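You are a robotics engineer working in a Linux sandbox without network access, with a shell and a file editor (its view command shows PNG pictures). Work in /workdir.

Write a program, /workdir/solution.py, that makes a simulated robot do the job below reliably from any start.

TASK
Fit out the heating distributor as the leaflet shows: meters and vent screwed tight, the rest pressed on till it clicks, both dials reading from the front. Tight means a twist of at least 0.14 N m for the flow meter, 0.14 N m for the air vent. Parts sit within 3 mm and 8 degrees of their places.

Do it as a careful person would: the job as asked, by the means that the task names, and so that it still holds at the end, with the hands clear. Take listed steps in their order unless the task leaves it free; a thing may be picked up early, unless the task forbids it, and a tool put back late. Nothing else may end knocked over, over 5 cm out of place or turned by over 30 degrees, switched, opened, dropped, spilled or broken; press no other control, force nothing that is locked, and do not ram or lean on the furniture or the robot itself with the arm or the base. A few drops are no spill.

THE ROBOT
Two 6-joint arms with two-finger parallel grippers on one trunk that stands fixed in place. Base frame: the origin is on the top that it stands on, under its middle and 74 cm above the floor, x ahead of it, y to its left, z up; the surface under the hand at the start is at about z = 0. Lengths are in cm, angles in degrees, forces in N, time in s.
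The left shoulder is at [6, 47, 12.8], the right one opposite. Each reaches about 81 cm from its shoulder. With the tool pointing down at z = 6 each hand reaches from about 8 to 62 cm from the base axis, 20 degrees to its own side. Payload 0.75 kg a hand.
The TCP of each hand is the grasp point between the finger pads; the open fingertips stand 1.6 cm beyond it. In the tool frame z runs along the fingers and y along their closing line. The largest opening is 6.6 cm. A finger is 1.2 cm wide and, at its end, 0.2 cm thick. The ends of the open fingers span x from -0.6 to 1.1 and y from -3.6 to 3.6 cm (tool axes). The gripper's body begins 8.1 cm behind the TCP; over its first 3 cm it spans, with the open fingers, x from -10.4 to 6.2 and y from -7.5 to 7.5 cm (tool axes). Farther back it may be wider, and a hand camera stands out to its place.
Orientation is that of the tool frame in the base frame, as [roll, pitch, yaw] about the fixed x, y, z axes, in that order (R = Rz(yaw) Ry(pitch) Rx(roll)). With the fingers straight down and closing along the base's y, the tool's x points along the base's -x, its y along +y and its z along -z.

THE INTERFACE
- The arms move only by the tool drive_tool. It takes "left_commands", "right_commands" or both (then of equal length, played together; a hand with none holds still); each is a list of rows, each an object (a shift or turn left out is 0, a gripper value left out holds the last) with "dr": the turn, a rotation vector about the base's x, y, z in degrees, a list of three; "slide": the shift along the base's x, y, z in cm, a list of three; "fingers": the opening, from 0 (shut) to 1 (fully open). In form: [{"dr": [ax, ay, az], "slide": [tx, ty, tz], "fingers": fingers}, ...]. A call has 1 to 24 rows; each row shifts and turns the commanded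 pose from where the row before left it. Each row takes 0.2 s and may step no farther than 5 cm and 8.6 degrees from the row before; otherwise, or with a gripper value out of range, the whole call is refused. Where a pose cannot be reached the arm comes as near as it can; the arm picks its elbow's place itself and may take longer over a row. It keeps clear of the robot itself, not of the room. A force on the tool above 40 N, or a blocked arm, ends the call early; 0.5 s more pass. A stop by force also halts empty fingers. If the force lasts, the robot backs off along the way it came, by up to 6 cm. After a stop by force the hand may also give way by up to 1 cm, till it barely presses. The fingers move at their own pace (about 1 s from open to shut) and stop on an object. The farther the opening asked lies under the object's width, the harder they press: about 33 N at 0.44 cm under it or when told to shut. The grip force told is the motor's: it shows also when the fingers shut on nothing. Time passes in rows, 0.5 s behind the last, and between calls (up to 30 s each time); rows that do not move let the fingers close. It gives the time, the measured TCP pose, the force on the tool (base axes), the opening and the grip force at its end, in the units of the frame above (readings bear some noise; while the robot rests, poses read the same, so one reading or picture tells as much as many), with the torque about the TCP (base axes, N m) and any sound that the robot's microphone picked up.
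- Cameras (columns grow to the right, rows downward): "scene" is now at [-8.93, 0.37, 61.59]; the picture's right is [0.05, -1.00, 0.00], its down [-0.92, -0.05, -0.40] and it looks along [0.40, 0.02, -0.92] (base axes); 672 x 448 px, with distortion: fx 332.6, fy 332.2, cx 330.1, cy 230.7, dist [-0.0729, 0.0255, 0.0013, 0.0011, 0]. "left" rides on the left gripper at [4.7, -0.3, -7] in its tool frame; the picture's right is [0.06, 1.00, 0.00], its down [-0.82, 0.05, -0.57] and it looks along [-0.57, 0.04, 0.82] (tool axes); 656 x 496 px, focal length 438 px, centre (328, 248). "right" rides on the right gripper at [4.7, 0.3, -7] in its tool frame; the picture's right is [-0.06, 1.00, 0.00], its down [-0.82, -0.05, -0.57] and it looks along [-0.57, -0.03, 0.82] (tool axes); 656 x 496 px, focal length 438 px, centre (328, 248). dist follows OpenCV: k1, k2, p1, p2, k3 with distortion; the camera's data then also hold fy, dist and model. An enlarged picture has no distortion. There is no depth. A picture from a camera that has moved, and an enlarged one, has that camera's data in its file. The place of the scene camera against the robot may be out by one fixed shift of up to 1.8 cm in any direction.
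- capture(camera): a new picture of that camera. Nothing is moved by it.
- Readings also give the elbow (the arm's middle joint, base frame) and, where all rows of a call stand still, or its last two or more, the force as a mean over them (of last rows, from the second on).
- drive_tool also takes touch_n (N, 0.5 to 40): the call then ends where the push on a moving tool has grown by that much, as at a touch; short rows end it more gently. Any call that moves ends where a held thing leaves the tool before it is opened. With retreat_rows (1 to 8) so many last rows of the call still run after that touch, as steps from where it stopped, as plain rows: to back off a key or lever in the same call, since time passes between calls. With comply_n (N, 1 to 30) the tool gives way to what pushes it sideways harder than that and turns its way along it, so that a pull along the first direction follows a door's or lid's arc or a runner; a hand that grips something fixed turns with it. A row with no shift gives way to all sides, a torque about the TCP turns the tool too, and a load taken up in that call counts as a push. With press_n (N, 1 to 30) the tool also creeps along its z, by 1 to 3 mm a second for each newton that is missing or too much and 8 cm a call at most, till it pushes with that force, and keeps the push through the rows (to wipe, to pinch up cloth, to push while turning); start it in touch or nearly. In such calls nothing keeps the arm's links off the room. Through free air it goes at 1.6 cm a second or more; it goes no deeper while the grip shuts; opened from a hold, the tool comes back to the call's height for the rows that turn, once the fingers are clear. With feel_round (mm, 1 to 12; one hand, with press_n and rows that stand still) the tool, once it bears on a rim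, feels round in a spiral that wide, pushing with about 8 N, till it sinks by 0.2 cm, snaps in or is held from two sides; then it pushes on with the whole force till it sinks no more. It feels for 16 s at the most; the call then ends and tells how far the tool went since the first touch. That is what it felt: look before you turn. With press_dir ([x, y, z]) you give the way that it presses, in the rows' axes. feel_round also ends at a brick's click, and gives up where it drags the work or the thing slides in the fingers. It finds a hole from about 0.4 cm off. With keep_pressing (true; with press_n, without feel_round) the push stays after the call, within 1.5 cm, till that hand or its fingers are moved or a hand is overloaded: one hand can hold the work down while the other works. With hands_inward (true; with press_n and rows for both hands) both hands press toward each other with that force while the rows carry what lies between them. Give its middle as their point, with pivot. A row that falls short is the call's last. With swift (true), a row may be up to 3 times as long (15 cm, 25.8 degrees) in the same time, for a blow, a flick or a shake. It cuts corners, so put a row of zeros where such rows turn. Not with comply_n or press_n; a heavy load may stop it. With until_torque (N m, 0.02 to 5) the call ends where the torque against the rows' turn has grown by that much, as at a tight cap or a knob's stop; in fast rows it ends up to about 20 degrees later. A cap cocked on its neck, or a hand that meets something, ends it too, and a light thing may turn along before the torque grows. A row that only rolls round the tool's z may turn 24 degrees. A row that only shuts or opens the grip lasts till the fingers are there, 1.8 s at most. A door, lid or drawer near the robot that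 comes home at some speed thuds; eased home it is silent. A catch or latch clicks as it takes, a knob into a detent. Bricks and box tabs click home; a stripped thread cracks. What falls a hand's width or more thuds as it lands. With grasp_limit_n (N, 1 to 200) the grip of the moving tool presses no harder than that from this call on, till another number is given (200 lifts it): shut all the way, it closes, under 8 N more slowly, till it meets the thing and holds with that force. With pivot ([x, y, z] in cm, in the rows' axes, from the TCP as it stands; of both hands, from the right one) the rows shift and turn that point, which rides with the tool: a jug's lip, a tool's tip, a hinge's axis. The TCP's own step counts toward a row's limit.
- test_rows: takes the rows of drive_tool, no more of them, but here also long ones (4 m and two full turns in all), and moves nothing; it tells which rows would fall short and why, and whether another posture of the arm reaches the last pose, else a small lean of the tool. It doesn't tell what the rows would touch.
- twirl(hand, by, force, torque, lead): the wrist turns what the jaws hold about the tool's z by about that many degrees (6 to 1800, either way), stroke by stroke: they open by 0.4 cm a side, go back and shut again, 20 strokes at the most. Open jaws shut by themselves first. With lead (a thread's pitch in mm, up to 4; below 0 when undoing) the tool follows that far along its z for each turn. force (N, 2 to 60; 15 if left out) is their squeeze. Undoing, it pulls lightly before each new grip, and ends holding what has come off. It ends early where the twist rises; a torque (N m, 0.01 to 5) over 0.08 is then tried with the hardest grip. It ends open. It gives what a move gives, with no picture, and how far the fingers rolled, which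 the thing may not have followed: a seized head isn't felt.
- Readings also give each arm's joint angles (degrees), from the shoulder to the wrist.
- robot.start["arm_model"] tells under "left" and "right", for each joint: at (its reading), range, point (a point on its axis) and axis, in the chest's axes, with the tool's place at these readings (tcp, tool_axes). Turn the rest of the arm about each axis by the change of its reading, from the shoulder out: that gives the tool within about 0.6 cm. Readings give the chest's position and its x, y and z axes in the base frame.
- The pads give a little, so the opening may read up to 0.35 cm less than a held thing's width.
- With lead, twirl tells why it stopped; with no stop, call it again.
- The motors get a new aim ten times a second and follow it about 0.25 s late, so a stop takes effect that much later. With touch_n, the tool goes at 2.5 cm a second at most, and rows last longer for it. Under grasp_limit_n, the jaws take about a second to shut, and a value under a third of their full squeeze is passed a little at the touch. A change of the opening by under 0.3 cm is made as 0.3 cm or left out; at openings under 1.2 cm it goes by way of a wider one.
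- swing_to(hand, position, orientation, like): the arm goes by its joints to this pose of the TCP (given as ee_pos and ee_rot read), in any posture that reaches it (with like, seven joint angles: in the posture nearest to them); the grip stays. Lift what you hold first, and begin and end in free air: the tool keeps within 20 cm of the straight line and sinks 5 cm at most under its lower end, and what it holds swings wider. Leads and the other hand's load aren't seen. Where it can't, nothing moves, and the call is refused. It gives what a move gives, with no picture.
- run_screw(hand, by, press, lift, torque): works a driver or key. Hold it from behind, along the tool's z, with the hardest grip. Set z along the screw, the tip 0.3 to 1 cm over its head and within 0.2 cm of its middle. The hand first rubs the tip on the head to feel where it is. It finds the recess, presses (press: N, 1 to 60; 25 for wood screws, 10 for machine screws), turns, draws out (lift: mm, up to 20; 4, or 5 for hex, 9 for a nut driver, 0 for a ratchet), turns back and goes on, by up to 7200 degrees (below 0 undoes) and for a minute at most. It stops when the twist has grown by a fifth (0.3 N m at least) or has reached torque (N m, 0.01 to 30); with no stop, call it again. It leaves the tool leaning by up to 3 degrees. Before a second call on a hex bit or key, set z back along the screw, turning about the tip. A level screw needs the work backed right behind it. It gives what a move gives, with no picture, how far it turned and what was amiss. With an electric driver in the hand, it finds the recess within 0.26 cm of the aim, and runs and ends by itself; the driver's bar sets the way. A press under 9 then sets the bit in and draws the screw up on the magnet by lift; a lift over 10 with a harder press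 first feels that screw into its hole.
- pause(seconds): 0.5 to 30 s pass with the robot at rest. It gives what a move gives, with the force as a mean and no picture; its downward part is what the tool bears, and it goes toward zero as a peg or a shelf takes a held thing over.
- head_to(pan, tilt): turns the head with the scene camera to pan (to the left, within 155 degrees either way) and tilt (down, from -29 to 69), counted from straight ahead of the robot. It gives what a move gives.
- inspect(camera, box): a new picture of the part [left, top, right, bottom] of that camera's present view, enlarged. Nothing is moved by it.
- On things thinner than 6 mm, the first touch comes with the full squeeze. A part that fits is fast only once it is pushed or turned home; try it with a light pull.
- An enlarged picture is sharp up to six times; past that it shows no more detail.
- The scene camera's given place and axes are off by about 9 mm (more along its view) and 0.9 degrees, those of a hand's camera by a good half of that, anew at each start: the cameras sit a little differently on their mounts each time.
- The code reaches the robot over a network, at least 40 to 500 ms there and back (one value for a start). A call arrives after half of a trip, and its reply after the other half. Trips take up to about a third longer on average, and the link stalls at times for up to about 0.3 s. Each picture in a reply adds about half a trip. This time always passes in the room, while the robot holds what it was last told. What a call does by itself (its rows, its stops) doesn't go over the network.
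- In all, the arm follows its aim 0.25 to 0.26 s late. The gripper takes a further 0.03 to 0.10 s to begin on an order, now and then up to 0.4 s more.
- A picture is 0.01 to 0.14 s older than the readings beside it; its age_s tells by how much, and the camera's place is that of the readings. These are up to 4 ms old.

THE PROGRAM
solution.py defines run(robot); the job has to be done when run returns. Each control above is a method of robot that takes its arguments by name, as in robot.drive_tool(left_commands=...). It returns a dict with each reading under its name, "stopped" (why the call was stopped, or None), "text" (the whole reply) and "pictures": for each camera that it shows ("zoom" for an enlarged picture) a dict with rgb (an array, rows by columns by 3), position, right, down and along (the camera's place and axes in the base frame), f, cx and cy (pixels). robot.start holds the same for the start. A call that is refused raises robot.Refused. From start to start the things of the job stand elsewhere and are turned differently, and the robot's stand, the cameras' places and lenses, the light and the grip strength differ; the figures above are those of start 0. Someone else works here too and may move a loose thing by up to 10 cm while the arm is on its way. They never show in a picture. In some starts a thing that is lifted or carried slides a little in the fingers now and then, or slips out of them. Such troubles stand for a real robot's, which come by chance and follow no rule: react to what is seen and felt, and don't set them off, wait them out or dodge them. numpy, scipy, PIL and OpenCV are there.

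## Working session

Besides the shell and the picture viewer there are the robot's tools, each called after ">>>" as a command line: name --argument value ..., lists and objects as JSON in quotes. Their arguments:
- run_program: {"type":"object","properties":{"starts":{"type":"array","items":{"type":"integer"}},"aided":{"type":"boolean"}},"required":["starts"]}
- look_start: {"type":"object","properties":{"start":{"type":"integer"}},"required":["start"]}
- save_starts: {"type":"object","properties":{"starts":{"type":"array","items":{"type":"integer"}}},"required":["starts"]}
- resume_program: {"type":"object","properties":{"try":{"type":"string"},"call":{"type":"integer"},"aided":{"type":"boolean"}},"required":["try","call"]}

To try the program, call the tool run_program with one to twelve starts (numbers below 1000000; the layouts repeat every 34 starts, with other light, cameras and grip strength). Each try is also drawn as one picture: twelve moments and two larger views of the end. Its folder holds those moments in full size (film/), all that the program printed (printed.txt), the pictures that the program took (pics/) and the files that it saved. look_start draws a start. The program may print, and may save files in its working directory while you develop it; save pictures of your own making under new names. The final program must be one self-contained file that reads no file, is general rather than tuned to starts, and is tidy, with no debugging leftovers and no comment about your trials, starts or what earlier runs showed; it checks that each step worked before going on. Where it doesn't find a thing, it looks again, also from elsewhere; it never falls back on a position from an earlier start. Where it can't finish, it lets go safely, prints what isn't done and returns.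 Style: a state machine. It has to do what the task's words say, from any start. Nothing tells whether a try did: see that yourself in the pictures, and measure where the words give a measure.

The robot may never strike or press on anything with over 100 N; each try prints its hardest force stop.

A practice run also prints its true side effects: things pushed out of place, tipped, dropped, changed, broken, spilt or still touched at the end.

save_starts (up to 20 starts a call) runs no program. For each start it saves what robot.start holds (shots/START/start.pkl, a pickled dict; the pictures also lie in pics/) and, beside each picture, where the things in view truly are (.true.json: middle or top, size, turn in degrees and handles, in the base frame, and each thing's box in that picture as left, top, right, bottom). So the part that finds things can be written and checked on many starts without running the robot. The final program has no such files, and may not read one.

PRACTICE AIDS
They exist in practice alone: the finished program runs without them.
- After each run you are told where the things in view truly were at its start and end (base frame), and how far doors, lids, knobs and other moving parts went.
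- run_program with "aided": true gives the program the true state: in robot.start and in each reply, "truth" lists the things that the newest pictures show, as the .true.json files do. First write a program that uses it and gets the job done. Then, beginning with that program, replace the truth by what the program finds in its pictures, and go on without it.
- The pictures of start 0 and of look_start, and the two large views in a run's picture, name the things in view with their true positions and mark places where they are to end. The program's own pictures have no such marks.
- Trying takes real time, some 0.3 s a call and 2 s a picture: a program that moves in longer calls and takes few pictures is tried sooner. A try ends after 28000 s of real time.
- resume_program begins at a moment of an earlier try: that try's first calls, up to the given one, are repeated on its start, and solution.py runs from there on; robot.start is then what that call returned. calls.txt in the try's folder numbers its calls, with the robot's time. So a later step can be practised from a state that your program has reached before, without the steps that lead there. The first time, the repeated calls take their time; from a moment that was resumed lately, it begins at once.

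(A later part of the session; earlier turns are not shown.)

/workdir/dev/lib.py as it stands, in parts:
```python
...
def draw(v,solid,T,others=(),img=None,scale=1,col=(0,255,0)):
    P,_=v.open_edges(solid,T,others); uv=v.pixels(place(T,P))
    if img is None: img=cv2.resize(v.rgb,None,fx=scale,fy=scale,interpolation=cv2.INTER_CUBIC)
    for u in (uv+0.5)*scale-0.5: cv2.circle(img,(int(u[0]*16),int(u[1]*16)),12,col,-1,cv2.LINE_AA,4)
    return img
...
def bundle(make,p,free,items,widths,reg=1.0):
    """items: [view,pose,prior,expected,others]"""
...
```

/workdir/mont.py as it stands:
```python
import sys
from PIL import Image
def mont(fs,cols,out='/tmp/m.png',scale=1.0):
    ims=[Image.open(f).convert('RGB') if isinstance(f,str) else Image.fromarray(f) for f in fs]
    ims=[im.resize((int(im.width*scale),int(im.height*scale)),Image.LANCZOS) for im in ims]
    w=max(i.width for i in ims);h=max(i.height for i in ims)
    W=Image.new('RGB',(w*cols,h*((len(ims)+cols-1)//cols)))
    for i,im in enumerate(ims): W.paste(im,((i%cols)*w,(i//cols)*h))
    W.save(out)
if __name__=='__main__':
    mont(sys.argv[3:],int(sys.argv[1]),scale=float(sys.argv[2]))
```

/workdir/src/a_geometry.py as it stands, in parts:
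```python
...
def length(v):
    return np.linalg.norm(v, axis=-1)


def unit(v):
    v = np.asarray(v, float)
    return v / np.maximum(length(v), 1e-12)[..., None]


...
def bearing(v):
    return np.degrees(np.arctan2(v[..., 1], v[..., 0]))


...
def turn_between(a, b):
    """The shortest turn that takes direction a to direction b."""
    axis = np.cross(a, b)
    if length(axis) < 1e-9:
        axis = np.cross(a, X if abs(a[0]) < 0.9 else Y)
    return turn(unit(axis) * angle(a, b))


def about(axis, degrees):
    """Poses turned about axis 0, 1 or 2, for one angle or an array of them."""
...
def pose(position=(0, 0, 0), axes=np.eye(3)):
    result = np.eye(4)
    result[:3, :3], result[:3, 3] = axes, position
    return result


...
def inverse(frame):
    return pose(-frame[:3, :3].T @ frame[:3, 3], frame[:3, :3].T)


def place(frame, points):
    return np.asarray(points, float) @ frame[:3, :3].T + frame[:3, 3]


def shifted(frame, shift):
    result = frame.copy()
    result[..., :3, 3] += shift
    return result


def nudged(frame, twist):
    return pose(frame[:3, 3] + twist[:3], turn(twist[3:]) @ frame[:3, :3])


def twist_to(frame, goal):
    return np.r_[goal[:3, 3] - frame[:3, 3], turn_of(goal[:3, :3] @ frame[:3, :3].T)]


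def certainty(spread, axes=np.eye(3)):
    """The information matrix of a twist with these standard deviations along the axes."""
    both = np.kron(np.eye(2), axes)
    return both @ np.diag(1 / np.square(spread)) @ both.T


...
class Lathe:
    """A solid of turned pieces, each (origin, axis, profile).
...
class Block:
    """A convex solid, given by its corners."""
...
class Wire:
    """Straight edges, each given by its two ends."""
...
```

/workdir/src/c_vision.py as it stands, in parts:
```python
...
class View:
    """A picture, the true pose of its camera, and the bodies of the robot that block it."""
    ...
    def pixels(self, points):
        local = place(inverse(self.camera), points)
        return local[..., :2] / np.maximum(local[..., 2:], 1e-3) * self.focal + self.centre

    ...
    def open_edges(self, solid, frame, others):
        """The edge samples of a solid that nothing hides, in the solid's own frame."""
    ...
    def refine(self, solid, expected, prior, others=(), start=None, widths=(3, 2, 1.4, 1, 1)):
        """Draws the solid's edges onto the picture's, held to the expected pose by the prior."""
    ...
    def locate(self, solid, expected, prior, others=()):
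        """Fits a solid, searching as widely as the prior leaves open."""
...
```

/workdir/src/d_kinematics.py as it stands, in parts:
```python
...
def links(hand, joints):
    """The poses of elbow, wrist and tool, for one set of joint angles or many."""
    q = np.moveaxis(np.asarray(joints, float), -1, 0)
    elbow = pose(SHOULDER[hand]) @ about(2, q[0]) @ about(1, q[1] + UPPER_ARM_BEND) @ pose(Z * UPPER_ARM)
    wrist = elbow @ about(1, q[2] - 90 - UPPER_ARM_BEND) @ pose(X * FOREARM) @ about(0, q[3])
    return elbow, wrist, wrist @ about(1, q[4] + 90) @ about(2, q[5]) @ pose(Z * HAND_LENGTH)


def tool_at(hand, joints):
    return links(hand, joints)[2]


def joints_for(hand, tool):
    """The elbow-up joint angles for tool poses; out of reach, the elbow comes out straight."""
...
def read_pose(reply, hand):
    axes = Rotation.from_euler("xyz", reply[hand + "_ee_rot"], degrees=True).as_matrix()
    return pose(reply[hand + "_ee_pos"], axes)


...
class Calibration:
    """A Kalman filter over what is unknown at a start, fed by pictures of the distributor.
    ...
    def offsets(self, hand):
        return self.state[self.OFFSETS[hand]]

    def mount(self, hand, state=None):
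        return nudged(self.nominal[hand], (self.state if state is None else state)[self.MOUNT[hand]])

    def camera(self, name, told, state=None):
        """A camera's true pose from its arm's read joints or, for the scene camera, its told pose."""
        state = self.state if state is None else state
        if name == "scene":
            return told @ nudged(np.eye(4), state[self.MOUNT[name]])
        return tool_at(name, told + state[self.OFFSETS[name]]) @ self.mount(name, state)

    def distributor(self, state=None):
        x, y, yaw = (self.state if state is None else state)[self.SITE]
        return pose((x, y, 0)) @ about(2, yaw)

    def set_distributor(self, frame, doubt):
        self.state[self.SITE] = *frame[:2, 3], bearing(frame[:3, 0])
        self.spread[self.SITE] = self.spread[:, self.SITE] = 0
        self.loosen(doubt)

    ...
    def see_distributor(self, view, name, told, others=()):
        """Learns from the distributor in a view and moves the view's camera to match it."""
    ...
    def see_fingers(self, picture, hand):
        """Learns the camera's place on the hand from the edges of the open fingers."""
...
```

View /tmp/m.png

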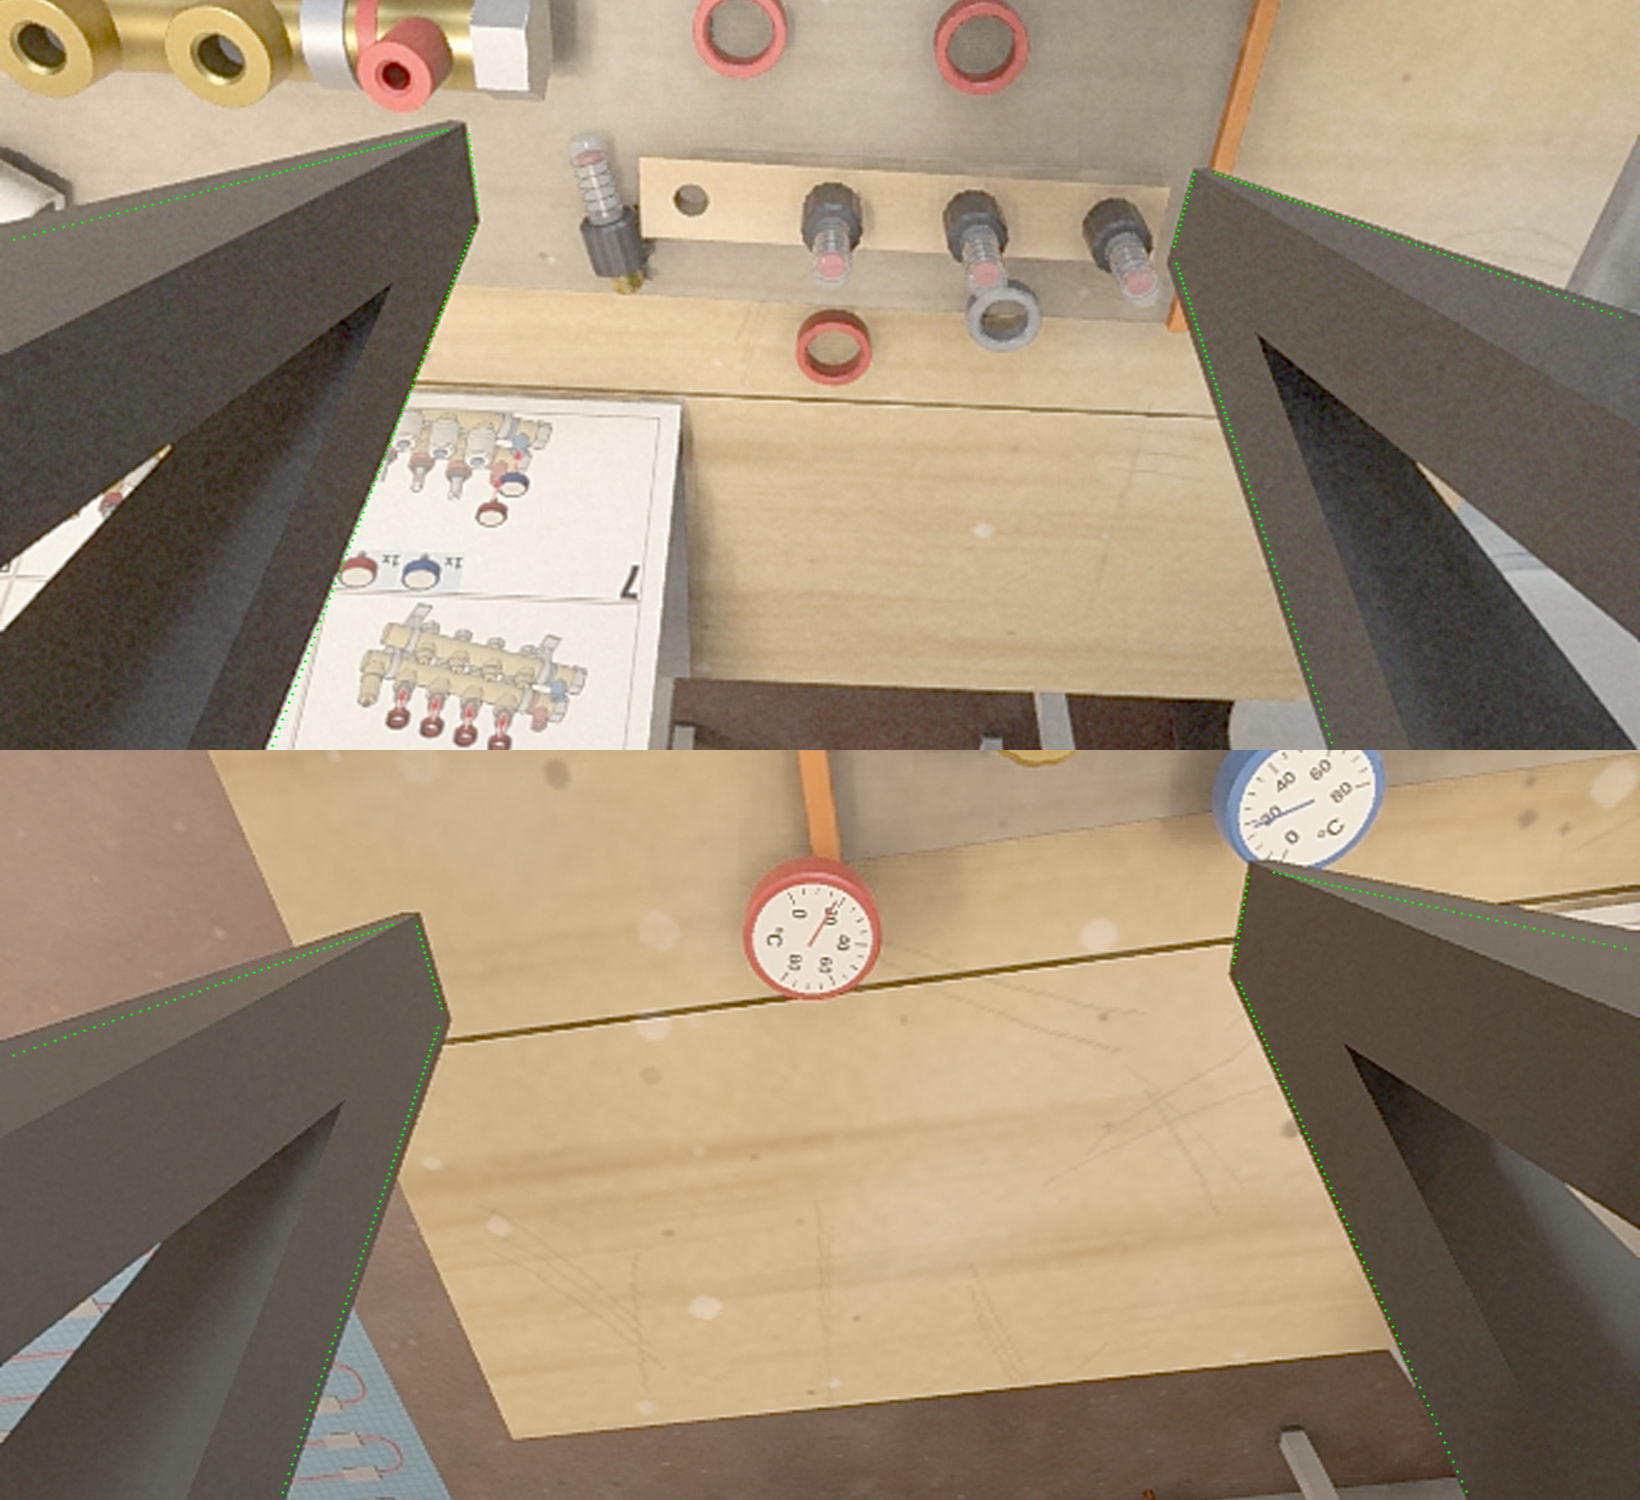

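```bash
cd /workdir && export OMP_NUM_THREADS=1 && cat > dev/fitfing.py <<'E'
from lib import *
cals=pickle.load(open('/workdir/dev/cals.pkl','rb'))
def make(p):
    A=np.array([p['ax'],p['ay'],p['az']]); B=np.array([p['bx'],p['ay'],p['az']]); C=np.array([p['cx'],p['cy'],-3.0]); D=np.array([p['dx'],p['dy'],p['az']-0.02]); E=np.array([p['ex'],p['ey'],-3.0])
    w=Wire([((0,0,0),(1,0,0))],1); P=[];T=[]
    for s in (1,-1):
        m=np.array([1,s,1])
        for a,b,n in ((A,B,30),(B,C,70),(D,E,70)):
            t=np.linspace(0.04,0.96,n)[:,None]; P.append((a+(b-a)*t)*m); T.append(np.tile(unit((b-a)*m),(n,1)))
    w.points,w.tangents=np.vstack(P),np.vstack(T); return w
p=dict(ax=0.8,ay=3.3,az=1.6,bx=-0.03,cx=-1.78,cy=3.74,dx=0.82,dy=3.45,ex=1.62,ey=5.82); items=[]
for s in (0,2,3):
    st=pickle.load(open(f'/workdir/shots/{s}/start.pkl','rb')); cal=Calibration(st); cal.state,cal.spread=cals[s]
    for h in HANDS:
        v=View(st['pictures'][h],cal.mount(h)); items.append([v,np.eye(4),certainty([0.02,0.03,0.03,0.05,0.05,0.5]),np.eye(4),[]])
print(bundle(make,p,list(p),items,[6,5,4,4,3,3,2,2,2,1.5,1.5,1.2,1.2,1,1,1]),{k:round(float(x),3) for k,x in p.items()})
S=make(p)
for it in items:
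    f=it[0].refine(S,np.eye(4),certainty([0.4]*3+[0.4]*3)); print(twist_to(np.eye(4),it[1]),twist_to(np.eye(4),f.pose),round(f.support,2))
mont([draw(it[0],S,it[1],scale=1.4)[140:600] for it in items],2)
E
cd dev && python3 fitfing.py
```

```text
0.9444508630299125 {'ax': 0.8, 'ay': 3.263, 'az': 1.538, 'bx': -0.1, 'cx': -1.51, 'cy': 3.596, 'dx': 0.953, 'dy': 3.2, 'ex': 1.896, 'ey': 5.059}
[-0.01 -0.02 -0.02 -0.   -0.    0.46] [-0.01 -0.03 -0.03 -0.08 -0.09  0.39] 0.98
[-0.01  0.01 -0.07 -0.02  0.   -0.22] [-0.    0.01 -0.09 -0.23  0.07 -0.37] 0.93
[ 0.02 -0.03  0.03  0.01 -0.    0.14] [ 0.02 -0.03  0.04  0.05 -0.07  0.15] 0.96
[-0.01  0.01  0.06 -0.02  0.01 -0.11] [-0.02  0.01  0.07 -0.2   0.14 -0.21] 0.96
[ 0.01 -0.02 -0.    0.01 -0.   -0.17] [ 0.01 -0.01 -0.01  0.12  0.   -0.11] 0.94
[ 0.    0.    0.01  0.   -0.   -0.12] [ 0.    0.01  0.01  0.07 -0.03 -0.08] 0.98
```

```bash
cd /workdir && cat dev/fric.py | head -30; head -c 1500 runs/010_start0/calls.txt; python3 - <<'E'
import pickle
st=pickle.load(open('/workdir/shots/0/start.pkl','rb'))
print({k:v for k,v in st.items() if k not in('pictures','text','arm_model')})
print([ (j['range']) for j in st['arm_model']['left']['joints']] if 'joints' in st['arm_model']['left'] else st['arm_model']['left'])
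E
```

```text
import sys,os; sys.path[:0]=['/workdir/dev','/workdir']
os.chdir('/tmp')
from base import *
os.chdir('/workdir')
def jac(h,q):
    p,R=fk(h,q); J=[]
    for e in np.eye(6)*1e-3:
        p2,R2=fk(h,q+e); J.append(np.r_[(p2-p)/100,np.radians(rotvec(R2@R.T))]/np.radians(1e-3))
    return np.array(J).T
def moments(h,q):
    R0=rz(q[0]); e=SH[h]+R0@ry(q[1]+OFF)@[0,0,L1]; R2=R0@ry(q[1]+q[2]-90); w=e+R2@[L2,0,0]; R3=R2@rx(q[3]); R4=R3@ry(q[4]); g=w+R4@[9,0,0]
    ms=[((SH[h]+e)/2*0.6+0.4*e,0.8),((e+w)/2,0.75),(g,0.7)]
    def m(o,ax,L): return sum(np.cross(c-o,[0,0,-k*0.0981])@ax for c,k in L)
    return np.array([0,m(SH[h],R0[:,1],ms),m(e,R0[:,1],ms[1:]),m(w,R2[:,0],ms[2:]),m(w,R3[:,1],ms[2:]),0])
rows={}
for s in (0,1):
    H=pickle.load(open(f'runs/008_start{s}/data.pkl','rb'))
    for h in H:
        from scipy.optimize import least_squares
        Q=np.array([ik(h,x['p'],x['R']) for x in H[h]]); MV=np.diff(Q,axis=0); G=np.array([moments(h,q) for q in Q[1:]])
        def lag(z): return np.array([ik(h,x['cp']+z[:3],x['cR']@rot(z[3:6])) for x in H[h]])[1:]-Q[1:]
        def res(z):
            l=lag(z); sg=np.sign(MV); m=sg*z[6:12]; m[:,1:3]+=sg[:,1:3]*G[:,1:3]*z[12:14]+G[:,1:3]*z[14:16]
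            return np.r_[((l-m)*(abs(MV)>0.3)).ravel()/0.1,z[13]*10]
        z=least_squares(res,np.zeros(16),loss='soft_l1').x; print(s,h,'off',z[:6],'half',z[6:12],'load',z[12:14].round(3),'bias',z[14:16].round(3))
        for x in H[h]: x['cp']=x['cp']+z[:3]; x['cR']=x['cR']@rot(z[3:6])
        L=[]; ql=None
        for x in H[h]:
            q=ik(h,x['p'],x['R']); qc=ik(h,x['cp'],x['cR'])
            if q is None or qc is None: continue
1 1.2 s head_to
2 1.3 s capture
3 1.4 s inspect
4 3.4 s drive_tool
5 5.7 s drive_tool
6 6.7 s drive_tool
7 6.8 s capture
8 6.9 s inspect
9 7.8 s drive_tool
10 8.8 s drive_tool
11 8.9 s capture
12 9.1 s inspect
13 10.7 s drive_tool
14 12.5 s drive_tool
15 12.6 s capture
16 12.8 s inspect
17 15.7 s drive_tool
18 17.5 s drive_tool
19 17.6 s capture
20 17.7 s inspect
{'stopped': None, 'time_s': 0.0, 'left_ee_pos': [26.99, 31.95, 34.66], 'left_ee_rot': [179.8, -0.4, 179.9], 'left_force': [0.9, -0.4, -0.7], 'left_torque': [0.0, -0.03, 0.02], 'left_width': 6.6, 'left_gripper_force': 0.0, 'left_joint angles': [35.6, -14.6, 0.0, 82.5, 0.1, 112.6, 35.5], 'left_elbow': [4.5, 47.98, 43.3], 'right_ee_pos': [30.07, -46.97, 32.64], 'right_ee_rot': [179.9, -0.4, 179.9], 'right_force': [0.6, 0.0, 0.3], 'right_torque': [0.01, -0.02, 0.0], 'right_width': 6.6, 'right_gripper_force': 0.1, 'right_joint angles': [0.0, -19.2, 0.0, 90.7, 0.1, 108.9, 0.1], 'right_elbow': [1.79, -47.01, 43.1], 'chest position': [-0.0, -0.01, 12.8], 'chest axes': [[1.0, 0.0, 0.0], [0.0, 1.0, 0.0], [0.0, 0.0, 1.0]], 'head pan, tilt': [3.0, 66.7]}
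{'at': [35.57, -14.57, 0.0, 82.5, 0.1, 112.59, 35.49], 'range': [[-175.0, 175.0], [-104.0, 70.0], [0.0, 0.0], [2.0, 178.0], [-175.0, 175.0], [-105.0, 126.0], [-175.0, 175.0]], 'point': [[6.0, 47.0, -4.8], [6.0, 47.0, 0.0], [6.0, 47.0, 0.0], [4.55, 48.04, 30.54], [19.62, 37.26, 38.05], [27.16, 31.86, 41.81], [27.07, 31.91, 31.33]], 'axis': [[0.0, 0.0, -1.0], [0.5817, 0.8134, 0.0], [0.0, 0.0, 0.0], [0.5817, 0.8134, 0.0], [-0.7538, 0.5391, -0.3757], [0.5823, 0.813, -0.0017], [0.0083, -0.0039, 1.0]], 'slides': [False, False, False, False, False, False, False], 'tcp': [27.0, 31.94, 21.84], 'tool_axes': [[-1.0, 0.0012, 0.0075], [0.0013, 1.0, 0.0039], [-0.0075, 0.0039, -1.0]]}
```

```bash
cd /workdir && cat > src/b_models.py <<'E'
# -------------------------------------------------------------------- models

FULL_OPENING, FINGERTIP, PAD_MIDDLE = 6.6, 1.55, 0.3
FINGER_CORNERS = np.array([(-0.1, 0, 1.55), (0.8, 0, 1.55), (-0.1, 0.15, 1.55), (0.8, 0.15, 1.55),
                           (-2.2, 0.45, -4.7), (-2.2, 0.9, -4.7), (1.9, 0.45, -4.7), (1.9, 3.6, -4.7)])
KNUCKLE_CORNERS = np.array([(2.15, 0.4, -4.1), (2.15, 3.5, -4.1), (2.75, 0.45, -4.6), (2.75, 4.0, -4.6),
                            (2.75, 0.45, -8.1), (2.75, 4.2, -8.1), (1.2, 0.45, -8.1), (1.2, 4.2, -8.1),
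                            (1.2, 0.4, -4.1), (1.2, 3.5, -4.1)])
FINGER_BLOCKS = {side: [Block(corners * [1, side, 1]) for corners in (FINGER_CORNERS, KNUCKLE_CORNERS)]
                 for side in (1, -1)}
OPEN_FINGER_EDGES = Wire([(np.multiply(a, [1, side, 1]), np.multiply(b, [1, side, 1]))
                          for side in (1, -1) for a, b in [((0.77, 3.263, 1.538), (-0.07, 3.263, 1.538)),
                                                           ((-0.128, 3.27, 1.447), (-1.51, 3.596, -3.0)),
                                                           ((0.972, 3.237, 1.428), (1.896, 5.059, -3.0))]], 0.06)


def finger_bodies(tool, opening):
    return [Body(block, tool @ pose(Y * side * opening / 2)) for side in (1, -1) for block in FINGER_BLOCKS[side]]


# The distributor's frame: x along the bars away from the dials, y toward the red bar, z from the table.
BAR_Y, BAR_Z, PORT_TOP, VALVE_SHOULDER, SOCKET_TOP = 3.6, 5.8, 9.08, 8.08, 9.8
CIRCUIT_X, VENT_X, SOCKET_X = (-7.1, -1.6, 3.9, 9.4), 14.8, -12.8


def painted(paint, *corners):
    return [(radius, height, paint) for radius, height in corners]


def drum(paint, radius, low, high):
    return painted(paint, (0, low), (radius, low), (radius, high), (0, high))


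def distributor_solid():
    pieces, rough = [], []
    for y, colour in ((BAR_Y, "red"), (-BAR_Y, "blue")):
        bar = (0, y, BAR_Z)
        pieces.append((bar, X, [(1.7, -14.48, "brass"), (1.7, -11.48, colour), (1.7, -10.8, "brass"),
                                (1.7, 16.33, "brass"), (0, 16.33, "brass")]))
        pieces += [(bar, X, drum("grey", 1.87, x - 0.68, x + 0.68)) for x in (-9.79, 12.1)]
        pieces.append(((SOCKET_X, y, 0), Z, painted(colour, (1.1, BAR_Z), (1.1, SOCKET_TOP), (0.58, SOCKET_TOP),
                                                    (0.43, SOCKET_TOP - 0.12), (0, SOCKET_TOP - 0.12))))
        rough.append((bar, X, drum("grey", 2.1, -16.4, -14.55)))
    port = painted("brass", (1.59, BAR_Z), (1.59, PORT_TOP), (0.84, PORT_TOP), (0.69, PORT_TOP - 0.15),
                   (0, PORT_TOP - 0.15))
    valve = painted("brass", (1.48, BAR_Z), (1.48, VALVE_SHOULDER), (1.0, VALVE_SHOULDER), (1.0, 9.12),
                    (0.85, 9.28), (0, 9.28))
    pieces += [((x, BAR_Y, 0), Z, port) for x in (*CIRCUIT_X, VENT_X)]
    pieces += [((x, -BAR_Y, 0), Z, valve) for x in CIRCUIT_X]
    return Lathe(pieces, rough, spacing=0.25)


DISTRIBUTOR = distributor_solid()


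class Kind:
    """A kind of part. Its frame has z along its axis and the origin at its lower end when fitted."""

    def __init__(self, name, profile, band, seats, entry):
        self.name = name
        self.solid = Lathe([((0, 0, 0), Z, profile)], spacing=0.12)
        self.radius, self.height = np.array([corner[:2] for corner in profile]).max(0)
        self.band = band                    # the heights between which the fingers may hold it
        self.seats = np.array(seats)        # its origin when home, in the distributor's frame
        self.entry = entry                  # how far over home it first meets its seat


def dial_kind(colour, y):
    profile = (painted("grey", (0, 0), (0.4, 0)) + painted(colour, (0.4, 2.0), (2.0, 2.0), (2.0, 3.25))
               + painted("white", (1.72, 3.38), (0, 3.38)))
    return Kind(colour + " dial", profile, (2.0, 3.25), [(SOCKET_X, y, SOCKET_TOP - 2.0)], 2.0)


STEM = painted("brass", (0, 0), (0.46, 0), (0.61, 0.15))
METER = Kind("flow meter",
             STEM + painted("black", (0.61, 1.22), (1.17, 1.22), (1.17, 3.27), (1.02, 3.43))
             + painted("clear", (0.69, 3.43), (0.69, 6.6), (0.5, 6.8), (0, 6.8)),
             (1.22, 3.27), [(x, BAR_Y, PORT_TOP - 1.22) for x in CIRCUIT_X], 1.22)
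VENT = Kind("air vent",
            STEM + painted("brass", (0.61, 1.22), (1.38, 1.22), (1.38, 5.0), (1.18, 5.2))
            + painted("black", (0.5, 5.2), (0.5, 5.9), (0, 5.9)),
            (1.22, 5.0), [(VENT_X, BAR_Y, PORT_TOP - 1.22)], 1.22)
COLLAR = Kind("lock collar",
              painted("red", (1.25, 0), (1.7, 0), (1.7, 1.23), (1.35, 1.27), (1.25, 1.16), (1.25, 0)),
              (0, 1.25), [(x, BAR_Y, PORT_TOP) for x in CIRCUIT_X], 2.2)
RING = Kind("adaptor ring",
            painted("grey", (1.04, 0), (1.61, 0), (1.61, 0.88), (1.49, 1.01), (1.16, 1.01), (1.04, 0.88), (1.04, 0)),
            (0, 0.9), [(x, -BAR_Y, VALVE_SHOULDER) for x in CIRCUIT_X], 1.2)
ACTUATOR = Kind("actuator head",
                painted("white", (0, 1.5), (1.65, 1.5), (1.65, 0), (2.0, 0), (2.0, 4.5), (1.7, 4.8))
                + painted("blue", (0.9, 4.8), (0.9, 5.03), (0, 5.03)),
                (0, 4.5), [(x, -BAR_Y, VALVE_SHOULDER) for x in CIRCUIT_X], 1.0)
RED_DIAL, BLUE_DIAL = dial_kind("red", BAR_Y), dial_kind("blue", -BAR_Y)
KINDS = (METER, VENT, COLLAR, RING, ACTUATOR, RED_DIAL, BLUE_DIAL)


E
cat > src/e_arm.py <<'E'
# ------------------------------------------------------------------- the arm

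STIFFNESS = np.radians([43, 265, 227, 10.4, 37, 10.4]) * 100    # N cm per degree of each joint
ROW_SHIFT, ROW_TURN, CALL_ROWS = 4.0, 8.3, 24


class Arm:
    """Moves one arm in true joint angles, allowing for its offsets, sag and friction."""

    def __init__(self, robot, hand, calibration):
        self.robot, self.hand, self.calibration = robot, hand, calibration
        self.note(robot.start)
        self.command = tool_at(hand, self.read + self.lag(self.read, np.zeros(6)))

    def note(self, reply):
        self.reply = reply
        self.read = joints_for(self.hand, read_pose(reply, self.hand))
        self.opening = reply[self.hand + "_width"]

    @property
    def joints(self):
        return self.read + self.calibration.offsets(self.hand)

    @property
    def tool(self):
        return tool_at(self.hand, self.joints)

    def lag(self, joints, ways):
        """By how much the command leads each joint when that last moved this way (-1 to 1)."""
        elbow, wrist, tool = (frame[:3, 3] for frame in links(self.hand, joints))
        out = about(2, joints[0])[:3, 0]
        load = np.dot([0.0549, 0.0368, 0.0, 0.0], [(elbow - SHOULDER[self.hand]) @ out, 0, 0, 0])
        masses = ((0.8, SHOULDER[self.hand] * 0.3 + elbow * 0.7), (0.75, (elbow + wrist) / 2),
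                  (0.7, wrist * 0.55 + tool * 0.45))
        load = sum(0.0981 * mass * (centre - SHOULDER[self.hand]) @ out for mass, centre in masses)
        middle = np.array([0, -0.19 * load, -0.43, 0, 0, 0])
        return middle + ways * np.array([0.13, 0.56 + 0.1 * load, 0.43, 0.17, 0.23, 0.16])

    def drive(self, commands, opening=None, **options):
        """Leads the command through these poses; tells whether it got to the last one."""
        rows, last = [], self.command
        for goal in commands:
            twist = twist_to(last, goal)
            count = int(max(length(twist[:3]) / ROW_SHIFT, length(twist[3:]) / ROW_TURN)) + 1
            rows += [twist / count] * count
            last = goal
        for first in range(0, len(rows), CALL_ROWS):
            batch = [{"slide": row[:3].tolist(), "dr": row[3:].tolist()} for row in rows[first:first + CALL_ROWS]]
            if opening is not None:
                batch[0]["fingers"] = float(np.clip(opening / FULL_OPENING, 0, 1))
            self.note(self.robot.drive_tool(**{self.hand + "_commands": batch}, **options))
            if self.reply["stopped"]:
                self.resume()
                return False
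        self.command = last
        return True

    def resume(self):
        """After a stop the robot carries on from where the arm stands."""
        self.command = tool_at(self.hand, self.read + self.lag(self.read, np.zeros(6)))

    def follow(self, path, opening=None, pace=1.0, **options):
        """Runs through true joint angles, straight from one to the next in joint space."""
        path = np.vstack([self.joints, path]) - self.calibration.offsets(self.hand)
        commands, ways = [], np.zeros(6)
        for a, b in zip(path, path[1:]):
            ways = np.clip((b - a) / 0.08, -1, 1)
            trail = tool_at(self.hand, np.linspace(a, b, 5))
            twists = np.array([twist_to(p, q) for p, q in zip(trail, trail[1:])])
            count = max(length(twists[:, :3]).sum() / ROW_SHIFT, length(twists[:, 3:]).sum() / ROW_TURN) / pace
            stops = np.linspace(a, b, int(1.1 * count) + 2)[1:]
            commands += [tool_at(self.hand, stop + self.lag(stop, ways)) for stop in stops]
        arrived = self.drive(commands, opening, **options)
        if arrived:
            moved = np.abs(path[-1] - path[-2]) > 0.5
            believed = joints_for(self.hand, self.command)
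            self.command = tool_at(self.hand, believed + 0.6 * moved * (self.read - path[-1]))
        return arrived

    def settle(self, goal, tolerance=0.08, tries=5):
        """Brings the tool to a true pose within a tolerance, a degree counting as a millimetre."""
        for _ in range(tries):
            twist = twist_to(self.tool, goal)
            if length(twist[:3]) < tolerance and length(twist[3:]) < 10 * tolerance:
                return True
            self.follow([joints_for(self.hand, goal)])
        return False

    def grip(self, opening, **options):
        row = {"fingers": float(np.clip(opening / FULL_OPENING, 0, 1))}
        self.note(self.robot.drive_tool(**{self.hand + "_commands": [row]}, **options))

    def look(self, box=None):
        reply = self.robot.capture(camera=self.hand) if box is None else self.robot.inspect(camera=self.hand, box=box)
        self.note(reply)
        picture = next(iter(reply["pictures"].values()))
        return View(picture, self.calibration.camera(self.hand, self.read), finger_bodies(self.tool, self.opening))


E
sed -i '/load = np.dot(\[0.0549/d' src/e_arm.py
cat > dev/exp.py <<'E'
import pickle,time
np.set_printoptions(precision=2,suppress=True,linewidth=170)
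LOG=open('log.txt','w')
def log(*a): print(*a,file=LOG,flush=True)
class Spy:
    def __init__(s,r): s.r=r; s.start=r.start; s.Refused=r.Refused; s.n=0; s.last=r.start; s.verbose=False
    def __getattr__(s,name):
        def call(**k):
            x=getattr(s.r,name)(**k); s.n+=1; s.last=x
            extra=[l for l in x['text'].split('\n') if l.strip() and not l.startswith(('left_','right_','time_s','chest','head pan'))]
            if name not in('capture','inspect') and (extra or s.verbose): log('  #%d'%s.n,name,{a:b for a,b in k.items() if 'commands' not in a},'|'.join(extra)[:600],{a:b for a,b in x.items() if not a.startswith(('left_','right_','time_s','chest','head pan','pictures','text','truth','stopped'))})
            return x
        return call
def draw(v,solid,T,others=(),img=None,col=(0,255,0)):
    P,_=v.open_edges(solid,T,others); uv=v.pixels(place(T,P))
    if img is None: img=v.rgb.copy()
    for u in uv: cv2.circle(img,(int(u[0]*16),int(u[1]*16)),10,col,-1,cv2.LINE_AA,4)
    return img
NS=[0]
def save(img,name):
    NS[0]+=1; cv2.imwrite('v%03d_%s.jpg'%(NS[0],name),img[...,::-1])
def downward(hand,point,spin=0,lean=0):
    return pose(point)@about(2,bearing(np.asarray(point)-SHOULDER[hand])+spin)@about(1,-lean)@POINTING_DOWN
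def state(a,tag=''):
    r=a.reply; h=a.hand; t=a.tool
    log(tag,'t',r['time_s'],'p',t[:3,3],'z',np.degrees(t[:2,2]),'F',r[h+'_force'],'T',r[h+'_torque'],'w',r[h+'_width'],r[h+'_gripper_force'])
def truth(robot,name):
    x=robot.last.get('truth') or []
    x=x['things'] if isinstance(x,dict) else x
    return [t for t in x if t['name']==name]
def line_to(a,goal,**k):
    tw=twist_to(a.tool,goal); n=int(max(length(tw[:3])/2,length(tw[3:])/8))+1; t0=a.tool
    return a.follow([joints_for(a.hand,nudged(t0,tw*(i+1)/n)) for i in range(n)],**k)
def setup(robot,hands=HANDS):
    robot=Spy(robot); cal=Calibration(robot.start); arms={h:Arm(robot,h,cal) for h in HANDS}
    for h in HANDS: cal.see_fingers(robot.start['pictures'][h],h)
    D=truth(robot,'heating distributor')[0]; cal.set_distributor(pose([*D['centre'][:2],0])@about(2,D['yaw']),0.3)
    for h in hands:
        a=arms[h]; s=1 if h=='left' else -1; c=cal.distributor()[:3,3]
        for off,z,spin,lean in (((0,8*s),24,0,15),((2,10*s),19,40,5),((-3,6*s),19,-40,20),((0,4*s),15,0,15)):
            a.follow([joints_for(h,downward(h,[c[0]+off[0],c[1]+off[1],z],spin,lean))]); v=a.look(); f=cal.see_distributor(v,h,a.read); log(h,f and round(f.support,2))
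        a.follow([joints_for(h,downward(h,[28,42*s,22]))])
    log(cal.state)
    return robot,cal,arms
def find(a,kind,T,spread=(0.5,0.5,0.1,1,1,0.01),others=()):
    v=a.look(); f=v.locate(kind.solid,T,certainty(np.array(spread,float)),others); save(draw(v,kind.solid,f.pose,others),kind.name.split()[-1]); log('find',kind.name,round(f.support,2),f.count,twist_to(T,f.pose)); return f.pose
E
cat > dev/x1.py <<'E'
def run(robot):
    robot,cal,arms=setup(robot,['left']); a=arms['left']; h='left'
    M=[t for t in truth(robot,'flow meter')] or [t for t in robot.start['truth'] if t['name']=='flow meter']
    M=[t for t in robot.start['truth'] if t['name']=='flow meter' and t['tilt']<5]
    T=pose([*M[1]['centre'][:2],1.4])
    def grasp(T,height,spin=0):
        g=downward(h,T[:3,3],spin); return g@pose([-0.1,0,-height-FINGERTIP])
    a.follow([joints_for(h,shifted(grasp(T,1.9),Z*8))]); T=find(a,METER,T)
    line_to(a,shifted(grasp(T,1.9),Z*3),opening=4.0); state(a,'hover'); T=find(a,METER,T)
    g=grasp(T,1.9); line_to(a,shifted(g,Z*0.8)); log('err',twist_to(a.tool,shifted(g,Z*0.8))); line_to(a,g); log('err',twist_to(a.tool,g)); a.settle(g); log('err',twist_to(a.tool,g)); state(a,'at')
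    a.grip(0); state(a,'shut'); hold=inverse(a.tool)@T
    line_to(a,shifted(g,Z*3)); state(a,'lifted'); hold=inverse(a.tool)@find(a,METER,a.tool@hold,(0.2,0.2,0.2,3,3,0.01)); log(hold)
    line_to(a,shifted(g,Z*11))
    def above(z):
        S=place(cal.distributor(),METER.seats[0])+Z*z
        g=downward(h,S); P=g@hold; g=pose(axes=turn_between(P[:3,2],Z))@g; return shifted(g,S-(g@hold)[:3,3])
    a.follow([joints_for(h,above(5))]); line_to(a,above(2.0)); log('err',twist_to(a.tool,above(2.0)))
    v=a.look(); f=cal.see_distributor(v,h,a.read,[Body(METER.solid,a.tool@hold)]); log(f and f.support); f2=v.locate(METER.solid,v.camera@inverse(cal.mount(h))@hold,certainty(np.array([0.1,0.1,0.1,2,2,0.01])))
    save(draw(v,METER.solid,f2.pose,img=draw(v,DISTRIBUTOR,cal.distributor()),col=(255,0,255)),'over'); h2=cal.mount(h)@inverse(v.camera)@f2.pose; log('hold change',twist_to(hold,h2)); hold=h2
    a.settle(above(1.5)); log('err',twist_to(a.tool,above(1.5)))
    robot.verbose=True
    for z in (1.1,0.8,0.5,0.2,-0.2):
        a.drive([shifted(a.command,-Z*0.35)]); state(a,'down'); log('   part rel seat',(a.tool@hold)[:3,3]-place(cal.distributor(),METER.seats[0]))
    v=a.look(); save(v.rgb,'in'); log(truth(robot,'flow meter'))
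    for i in range(3):
        r=robot.twirl(hand=h,by=360,force=15,torque=0.16,lead=1.5); a.note(r); state(a,'twirl'); v=a.look(); save(v.rgb,'tw'); log([(t['centre'],t['yaw'],t['tilt']) for t in truth(robot,'flow meter')+truth(robot,'heating distributor')])
E
cat > mk.sh <<'E'
#!/bin/bash
cd /workdir; cat src/*.py "$@" > solution.py; python3 -m py_compile solution.py
E
chmod +x mk.sh; ./mk.sh dev/exp.py dev/x1.py
```

```text
(no output)
```

>>> run_program --starts '[0]' --aided true

```text
start 0: the program crashed; ended at 3 s after 2 calls; force stops 0; side effects: none; picture: runs/011_start0/film.png
truly, at the start (base frame, cm): heating distributor middle [30.1, 6.0, 5.5], turned -91.0 degrees; flow meter middle [41.0, 43.7, 4.8], turned -91.0 degrees; flow meter middle [41.0, 38.1, 4.8], turned -91.0 degrees; flow meter middle [40.9, 32.5, 4.8], turned -91.0 degrees; flow meter middle [41.8, 23.5, 2.4], turned -156.0 degrees; air vent middle [40.2, -32.0, 5.2], turned -91.0 degrees; lock collar middle [34.2, 28.8, 1.9], turned -91.0 degrees; lock collar middle [34.4, 37.7, 1.9], turned -168.0 degrees; lock collar middle [48.7, 33.0, 0.7], turned -121.0 degrees; lock collar middle [26.7, 37.5, 1.9], turned 94.0 degrees; adaptor ring middle [46.0, 40.2, 1.8], turned -30.0 degrees; adaptor ring middle [28.6, 45.9, 1.8], turned -29.0 degrees; adaptor ring middle [22.8, 45.6, 1.8], turned 105.0 degrees; adaptor ring middle [21.8, 29.4, 1.8], turned -26.0 degrees; actuator head middle [42.0, -1.6, 3.2], turned 43.0 degrees; actuator head middle [31.1, -26.1, 3.2], turned -117.0 degrees
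truly, at the end (base frame, cm): heating distributor middle [30.1, 6.0, 5.5], turned -91.0 degrees; flow meter middle [41.0, 43.7, 4.8], turned -91.0 degrees; flow meter middle [41.0, 38.1, 4.8], turned -91.0 degrees; flow meter middle [40.9, 32.5, 4.8], turned -91.0 degrees; flow meter middle [41.8, 23.5, 2.4], turned -156.0 degrees; air vent middle [40.2, -32.0, 5.2], turned -91.0 degrees; lock collar middle [34.2, 28.8, 1.9], turned -91.0 degrees; lock collar middle [34.4, 37.7, 1.9], turned -168.0 degrees; lock collar middle [48.7, 33.0, 0.7], turned -121.0 degrees; lock collar middle [26.7, 37.5, 1.9], turned 94.0 degrees; adaptor ring middle [46.0, 40.2, 1.8], turned -30.0 degrees; adaptor ring middle [28.6, 45.9, 1.8], turned -29.0 degrees; adaptor ring middle [22.8, 45.6, 1.8], turned 105.0 degrees; adaptor ring middle [21.8, 29.4, 1.8], turned -26.0 degrees; actuator head middle [42.0, -1.6, 3.2], turned 43.0 degrees; actuator head middle [31.1, -26.1, 3.2], turned -117.0 degrees
Traceback (most recent call last):
  File "solution.py", line 803, in run
    robot,cal,arms=setup(robot,['left']); a=arms['left']; h='left'
                   ~~~~~^^^^^^^^^^^^^^^^
  File "solution.py", line 796, in setup
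    a.follow([joints_for(h,downward(h,[c[0]+off[0],c[1]+off[1],z],spin,lean))]); v=a.look(); f=cal.see_distributor(v,h,a.read); log(h,f and round(f.support,2))
                                                                                   ~~~~~~^^
  File "solution.py", line 751, in look
    self.note(reply)
    ~~~~~~~~~^^^^^^^
  File "solution.py", line 674, in note
    self.read = joints_for(self.hand, read_pose(reply, self.hand))
                                      ~~~~~~~~~^^^^^^^^^^^^^^^^^^
  File "solution.py", line 550, in read_pose
    axes = Rotation.from_euler("xyz", reply[hand + "_ee_rot"], degrees=True).as_matrix()
                                      ~~~~~^^^^^^^^^^^^^^^^^^
KeyError: 'left_ee_rot'
```

```bash
cd /workdir && python3 - <<'E'
s=open('src/e_arm.py').read()
s=s.replace("""        self.note(reply)
        picture = next""","""        picture = next""")
open('src/e_arm.py','w').write(s)
E
./mk.sh dev/exp.py dev/x1.py; cat runs/011_start0/log.txt; cat runs/009_start0/pics/$(ls runs/009_start0/pics | grep json | head -5 | tail -1)
```

```text
  #1 drive_tool {} left joints allow a turn about the tool's z of: [170.0, -170.0] {"left joints allow a turn about the tool's z of": [170.0, -170.0]}
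{"position": [18.51, 40.29, 15.0], "right": [0.2835, 0.959, -0.0044], "down": [0.7794, -0.2277, 0.5837], "along": [0.5588, -0.1689, -0.8119], "f": 1104.3, "cx": 328.0, "cy": 328.7, "age_s": 0.111}
```

>>> run_program --starts '[0]' --aided true

```text
start 0: the program ran to its end; ended at 159 s after 35 calls; force stops 0; side effects: none; picture: runs/012_start0/film.png
truly, at the start (base frame, cm): heating distributor middle [30.1, 6.0, 5.5], turned -91.0 degrees; flow meter middle [41.0, 43.7, 4.8], turned -91.0 degrees; flow meter middle [41.0, 38.1, 4.8], turned -91.0 degrees; flow meter middle [40.9, 32.5, 4.8], turned -91.0 degrees; flow meter middle [41.8, 23.5, 2.4], turned -156.0 degrees; air vent middle [40.2, -32.0, 5.2], turned -91.0 degrees; lock collar middle [34.2, 28.8, 1.9], turned -91.0 degrees; lock collar middle [34.4, 37.7, 1.9], turned -168.0 degrees; lock collar middle [48.7, 33.0, 0.7], turned -121.0 degrees; lock collar middle [26.7, 37.5, 1.9], turned 94.0 degrees; adaptor ring middle [46.0, 40.2, 1.8], turned -30.0 degrees; adaptor ring middle [28.6, 45.9, 1.8], turned -29.0 degrees; adaptor ring middle [22.8, 45.6, 1.8], turned 105.0 degrees; adaptor ring middle [21.8, 29.4, 1.8], turned -26.0 degrees; actuator head middle [42.0, -1.6, 3.2], turned 43.0 degrees; actuator head middle [31.1, -26.1, 3.2], turned -117.0 degrees
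truly, at the end (base frame, cm): heating distributor middle [30.1, 5.9, 5.5], turned -91.0 degrees; flow meter middle [41.0, 43.7, 4.8], turned -91.0 degrees; flow meter middle [33.8, 13.1, 11.6], turned -31.0 degrees; flow meter middle [40.9, 32.5, 4.8], turned -91.0 degrees; flow meter middle [41.9, 23.1, 2.4], turned -77.0 degrees; air vent middle [40.2, -32.0, 5.2], turned -91.0 degrees; lock collar middle [34.2, 28.8, 1.9], turned -91.0 degrees; lock collar middle [34.4, 37.7, 1.9], turned -168.0 degrees; lock collar middle [48.7, 33.0, 0.7], turned -121.0 degrees; lock collar middle [26.7, 37.5, 1.9], turned 94.0 degrees; adaptor ring middle [46.0, 40.2, 1.8], turned -30.0 degrees; adaptor ring middle [28.6, 45.9, 1.8], turned -29.0 degrees; adaptor ring middle [22.8, 45.6, 1.8], turned 105.0 degrees; adaptor ring middle [21.8, 29.4, 1.8], turned -26.0 degrees; actuator head middle [42.3, -1.8, 3.2], turned -39.0 degrees; actuator head middle [31.4, -26.3, 3.2], turned -38.0 degrees
```

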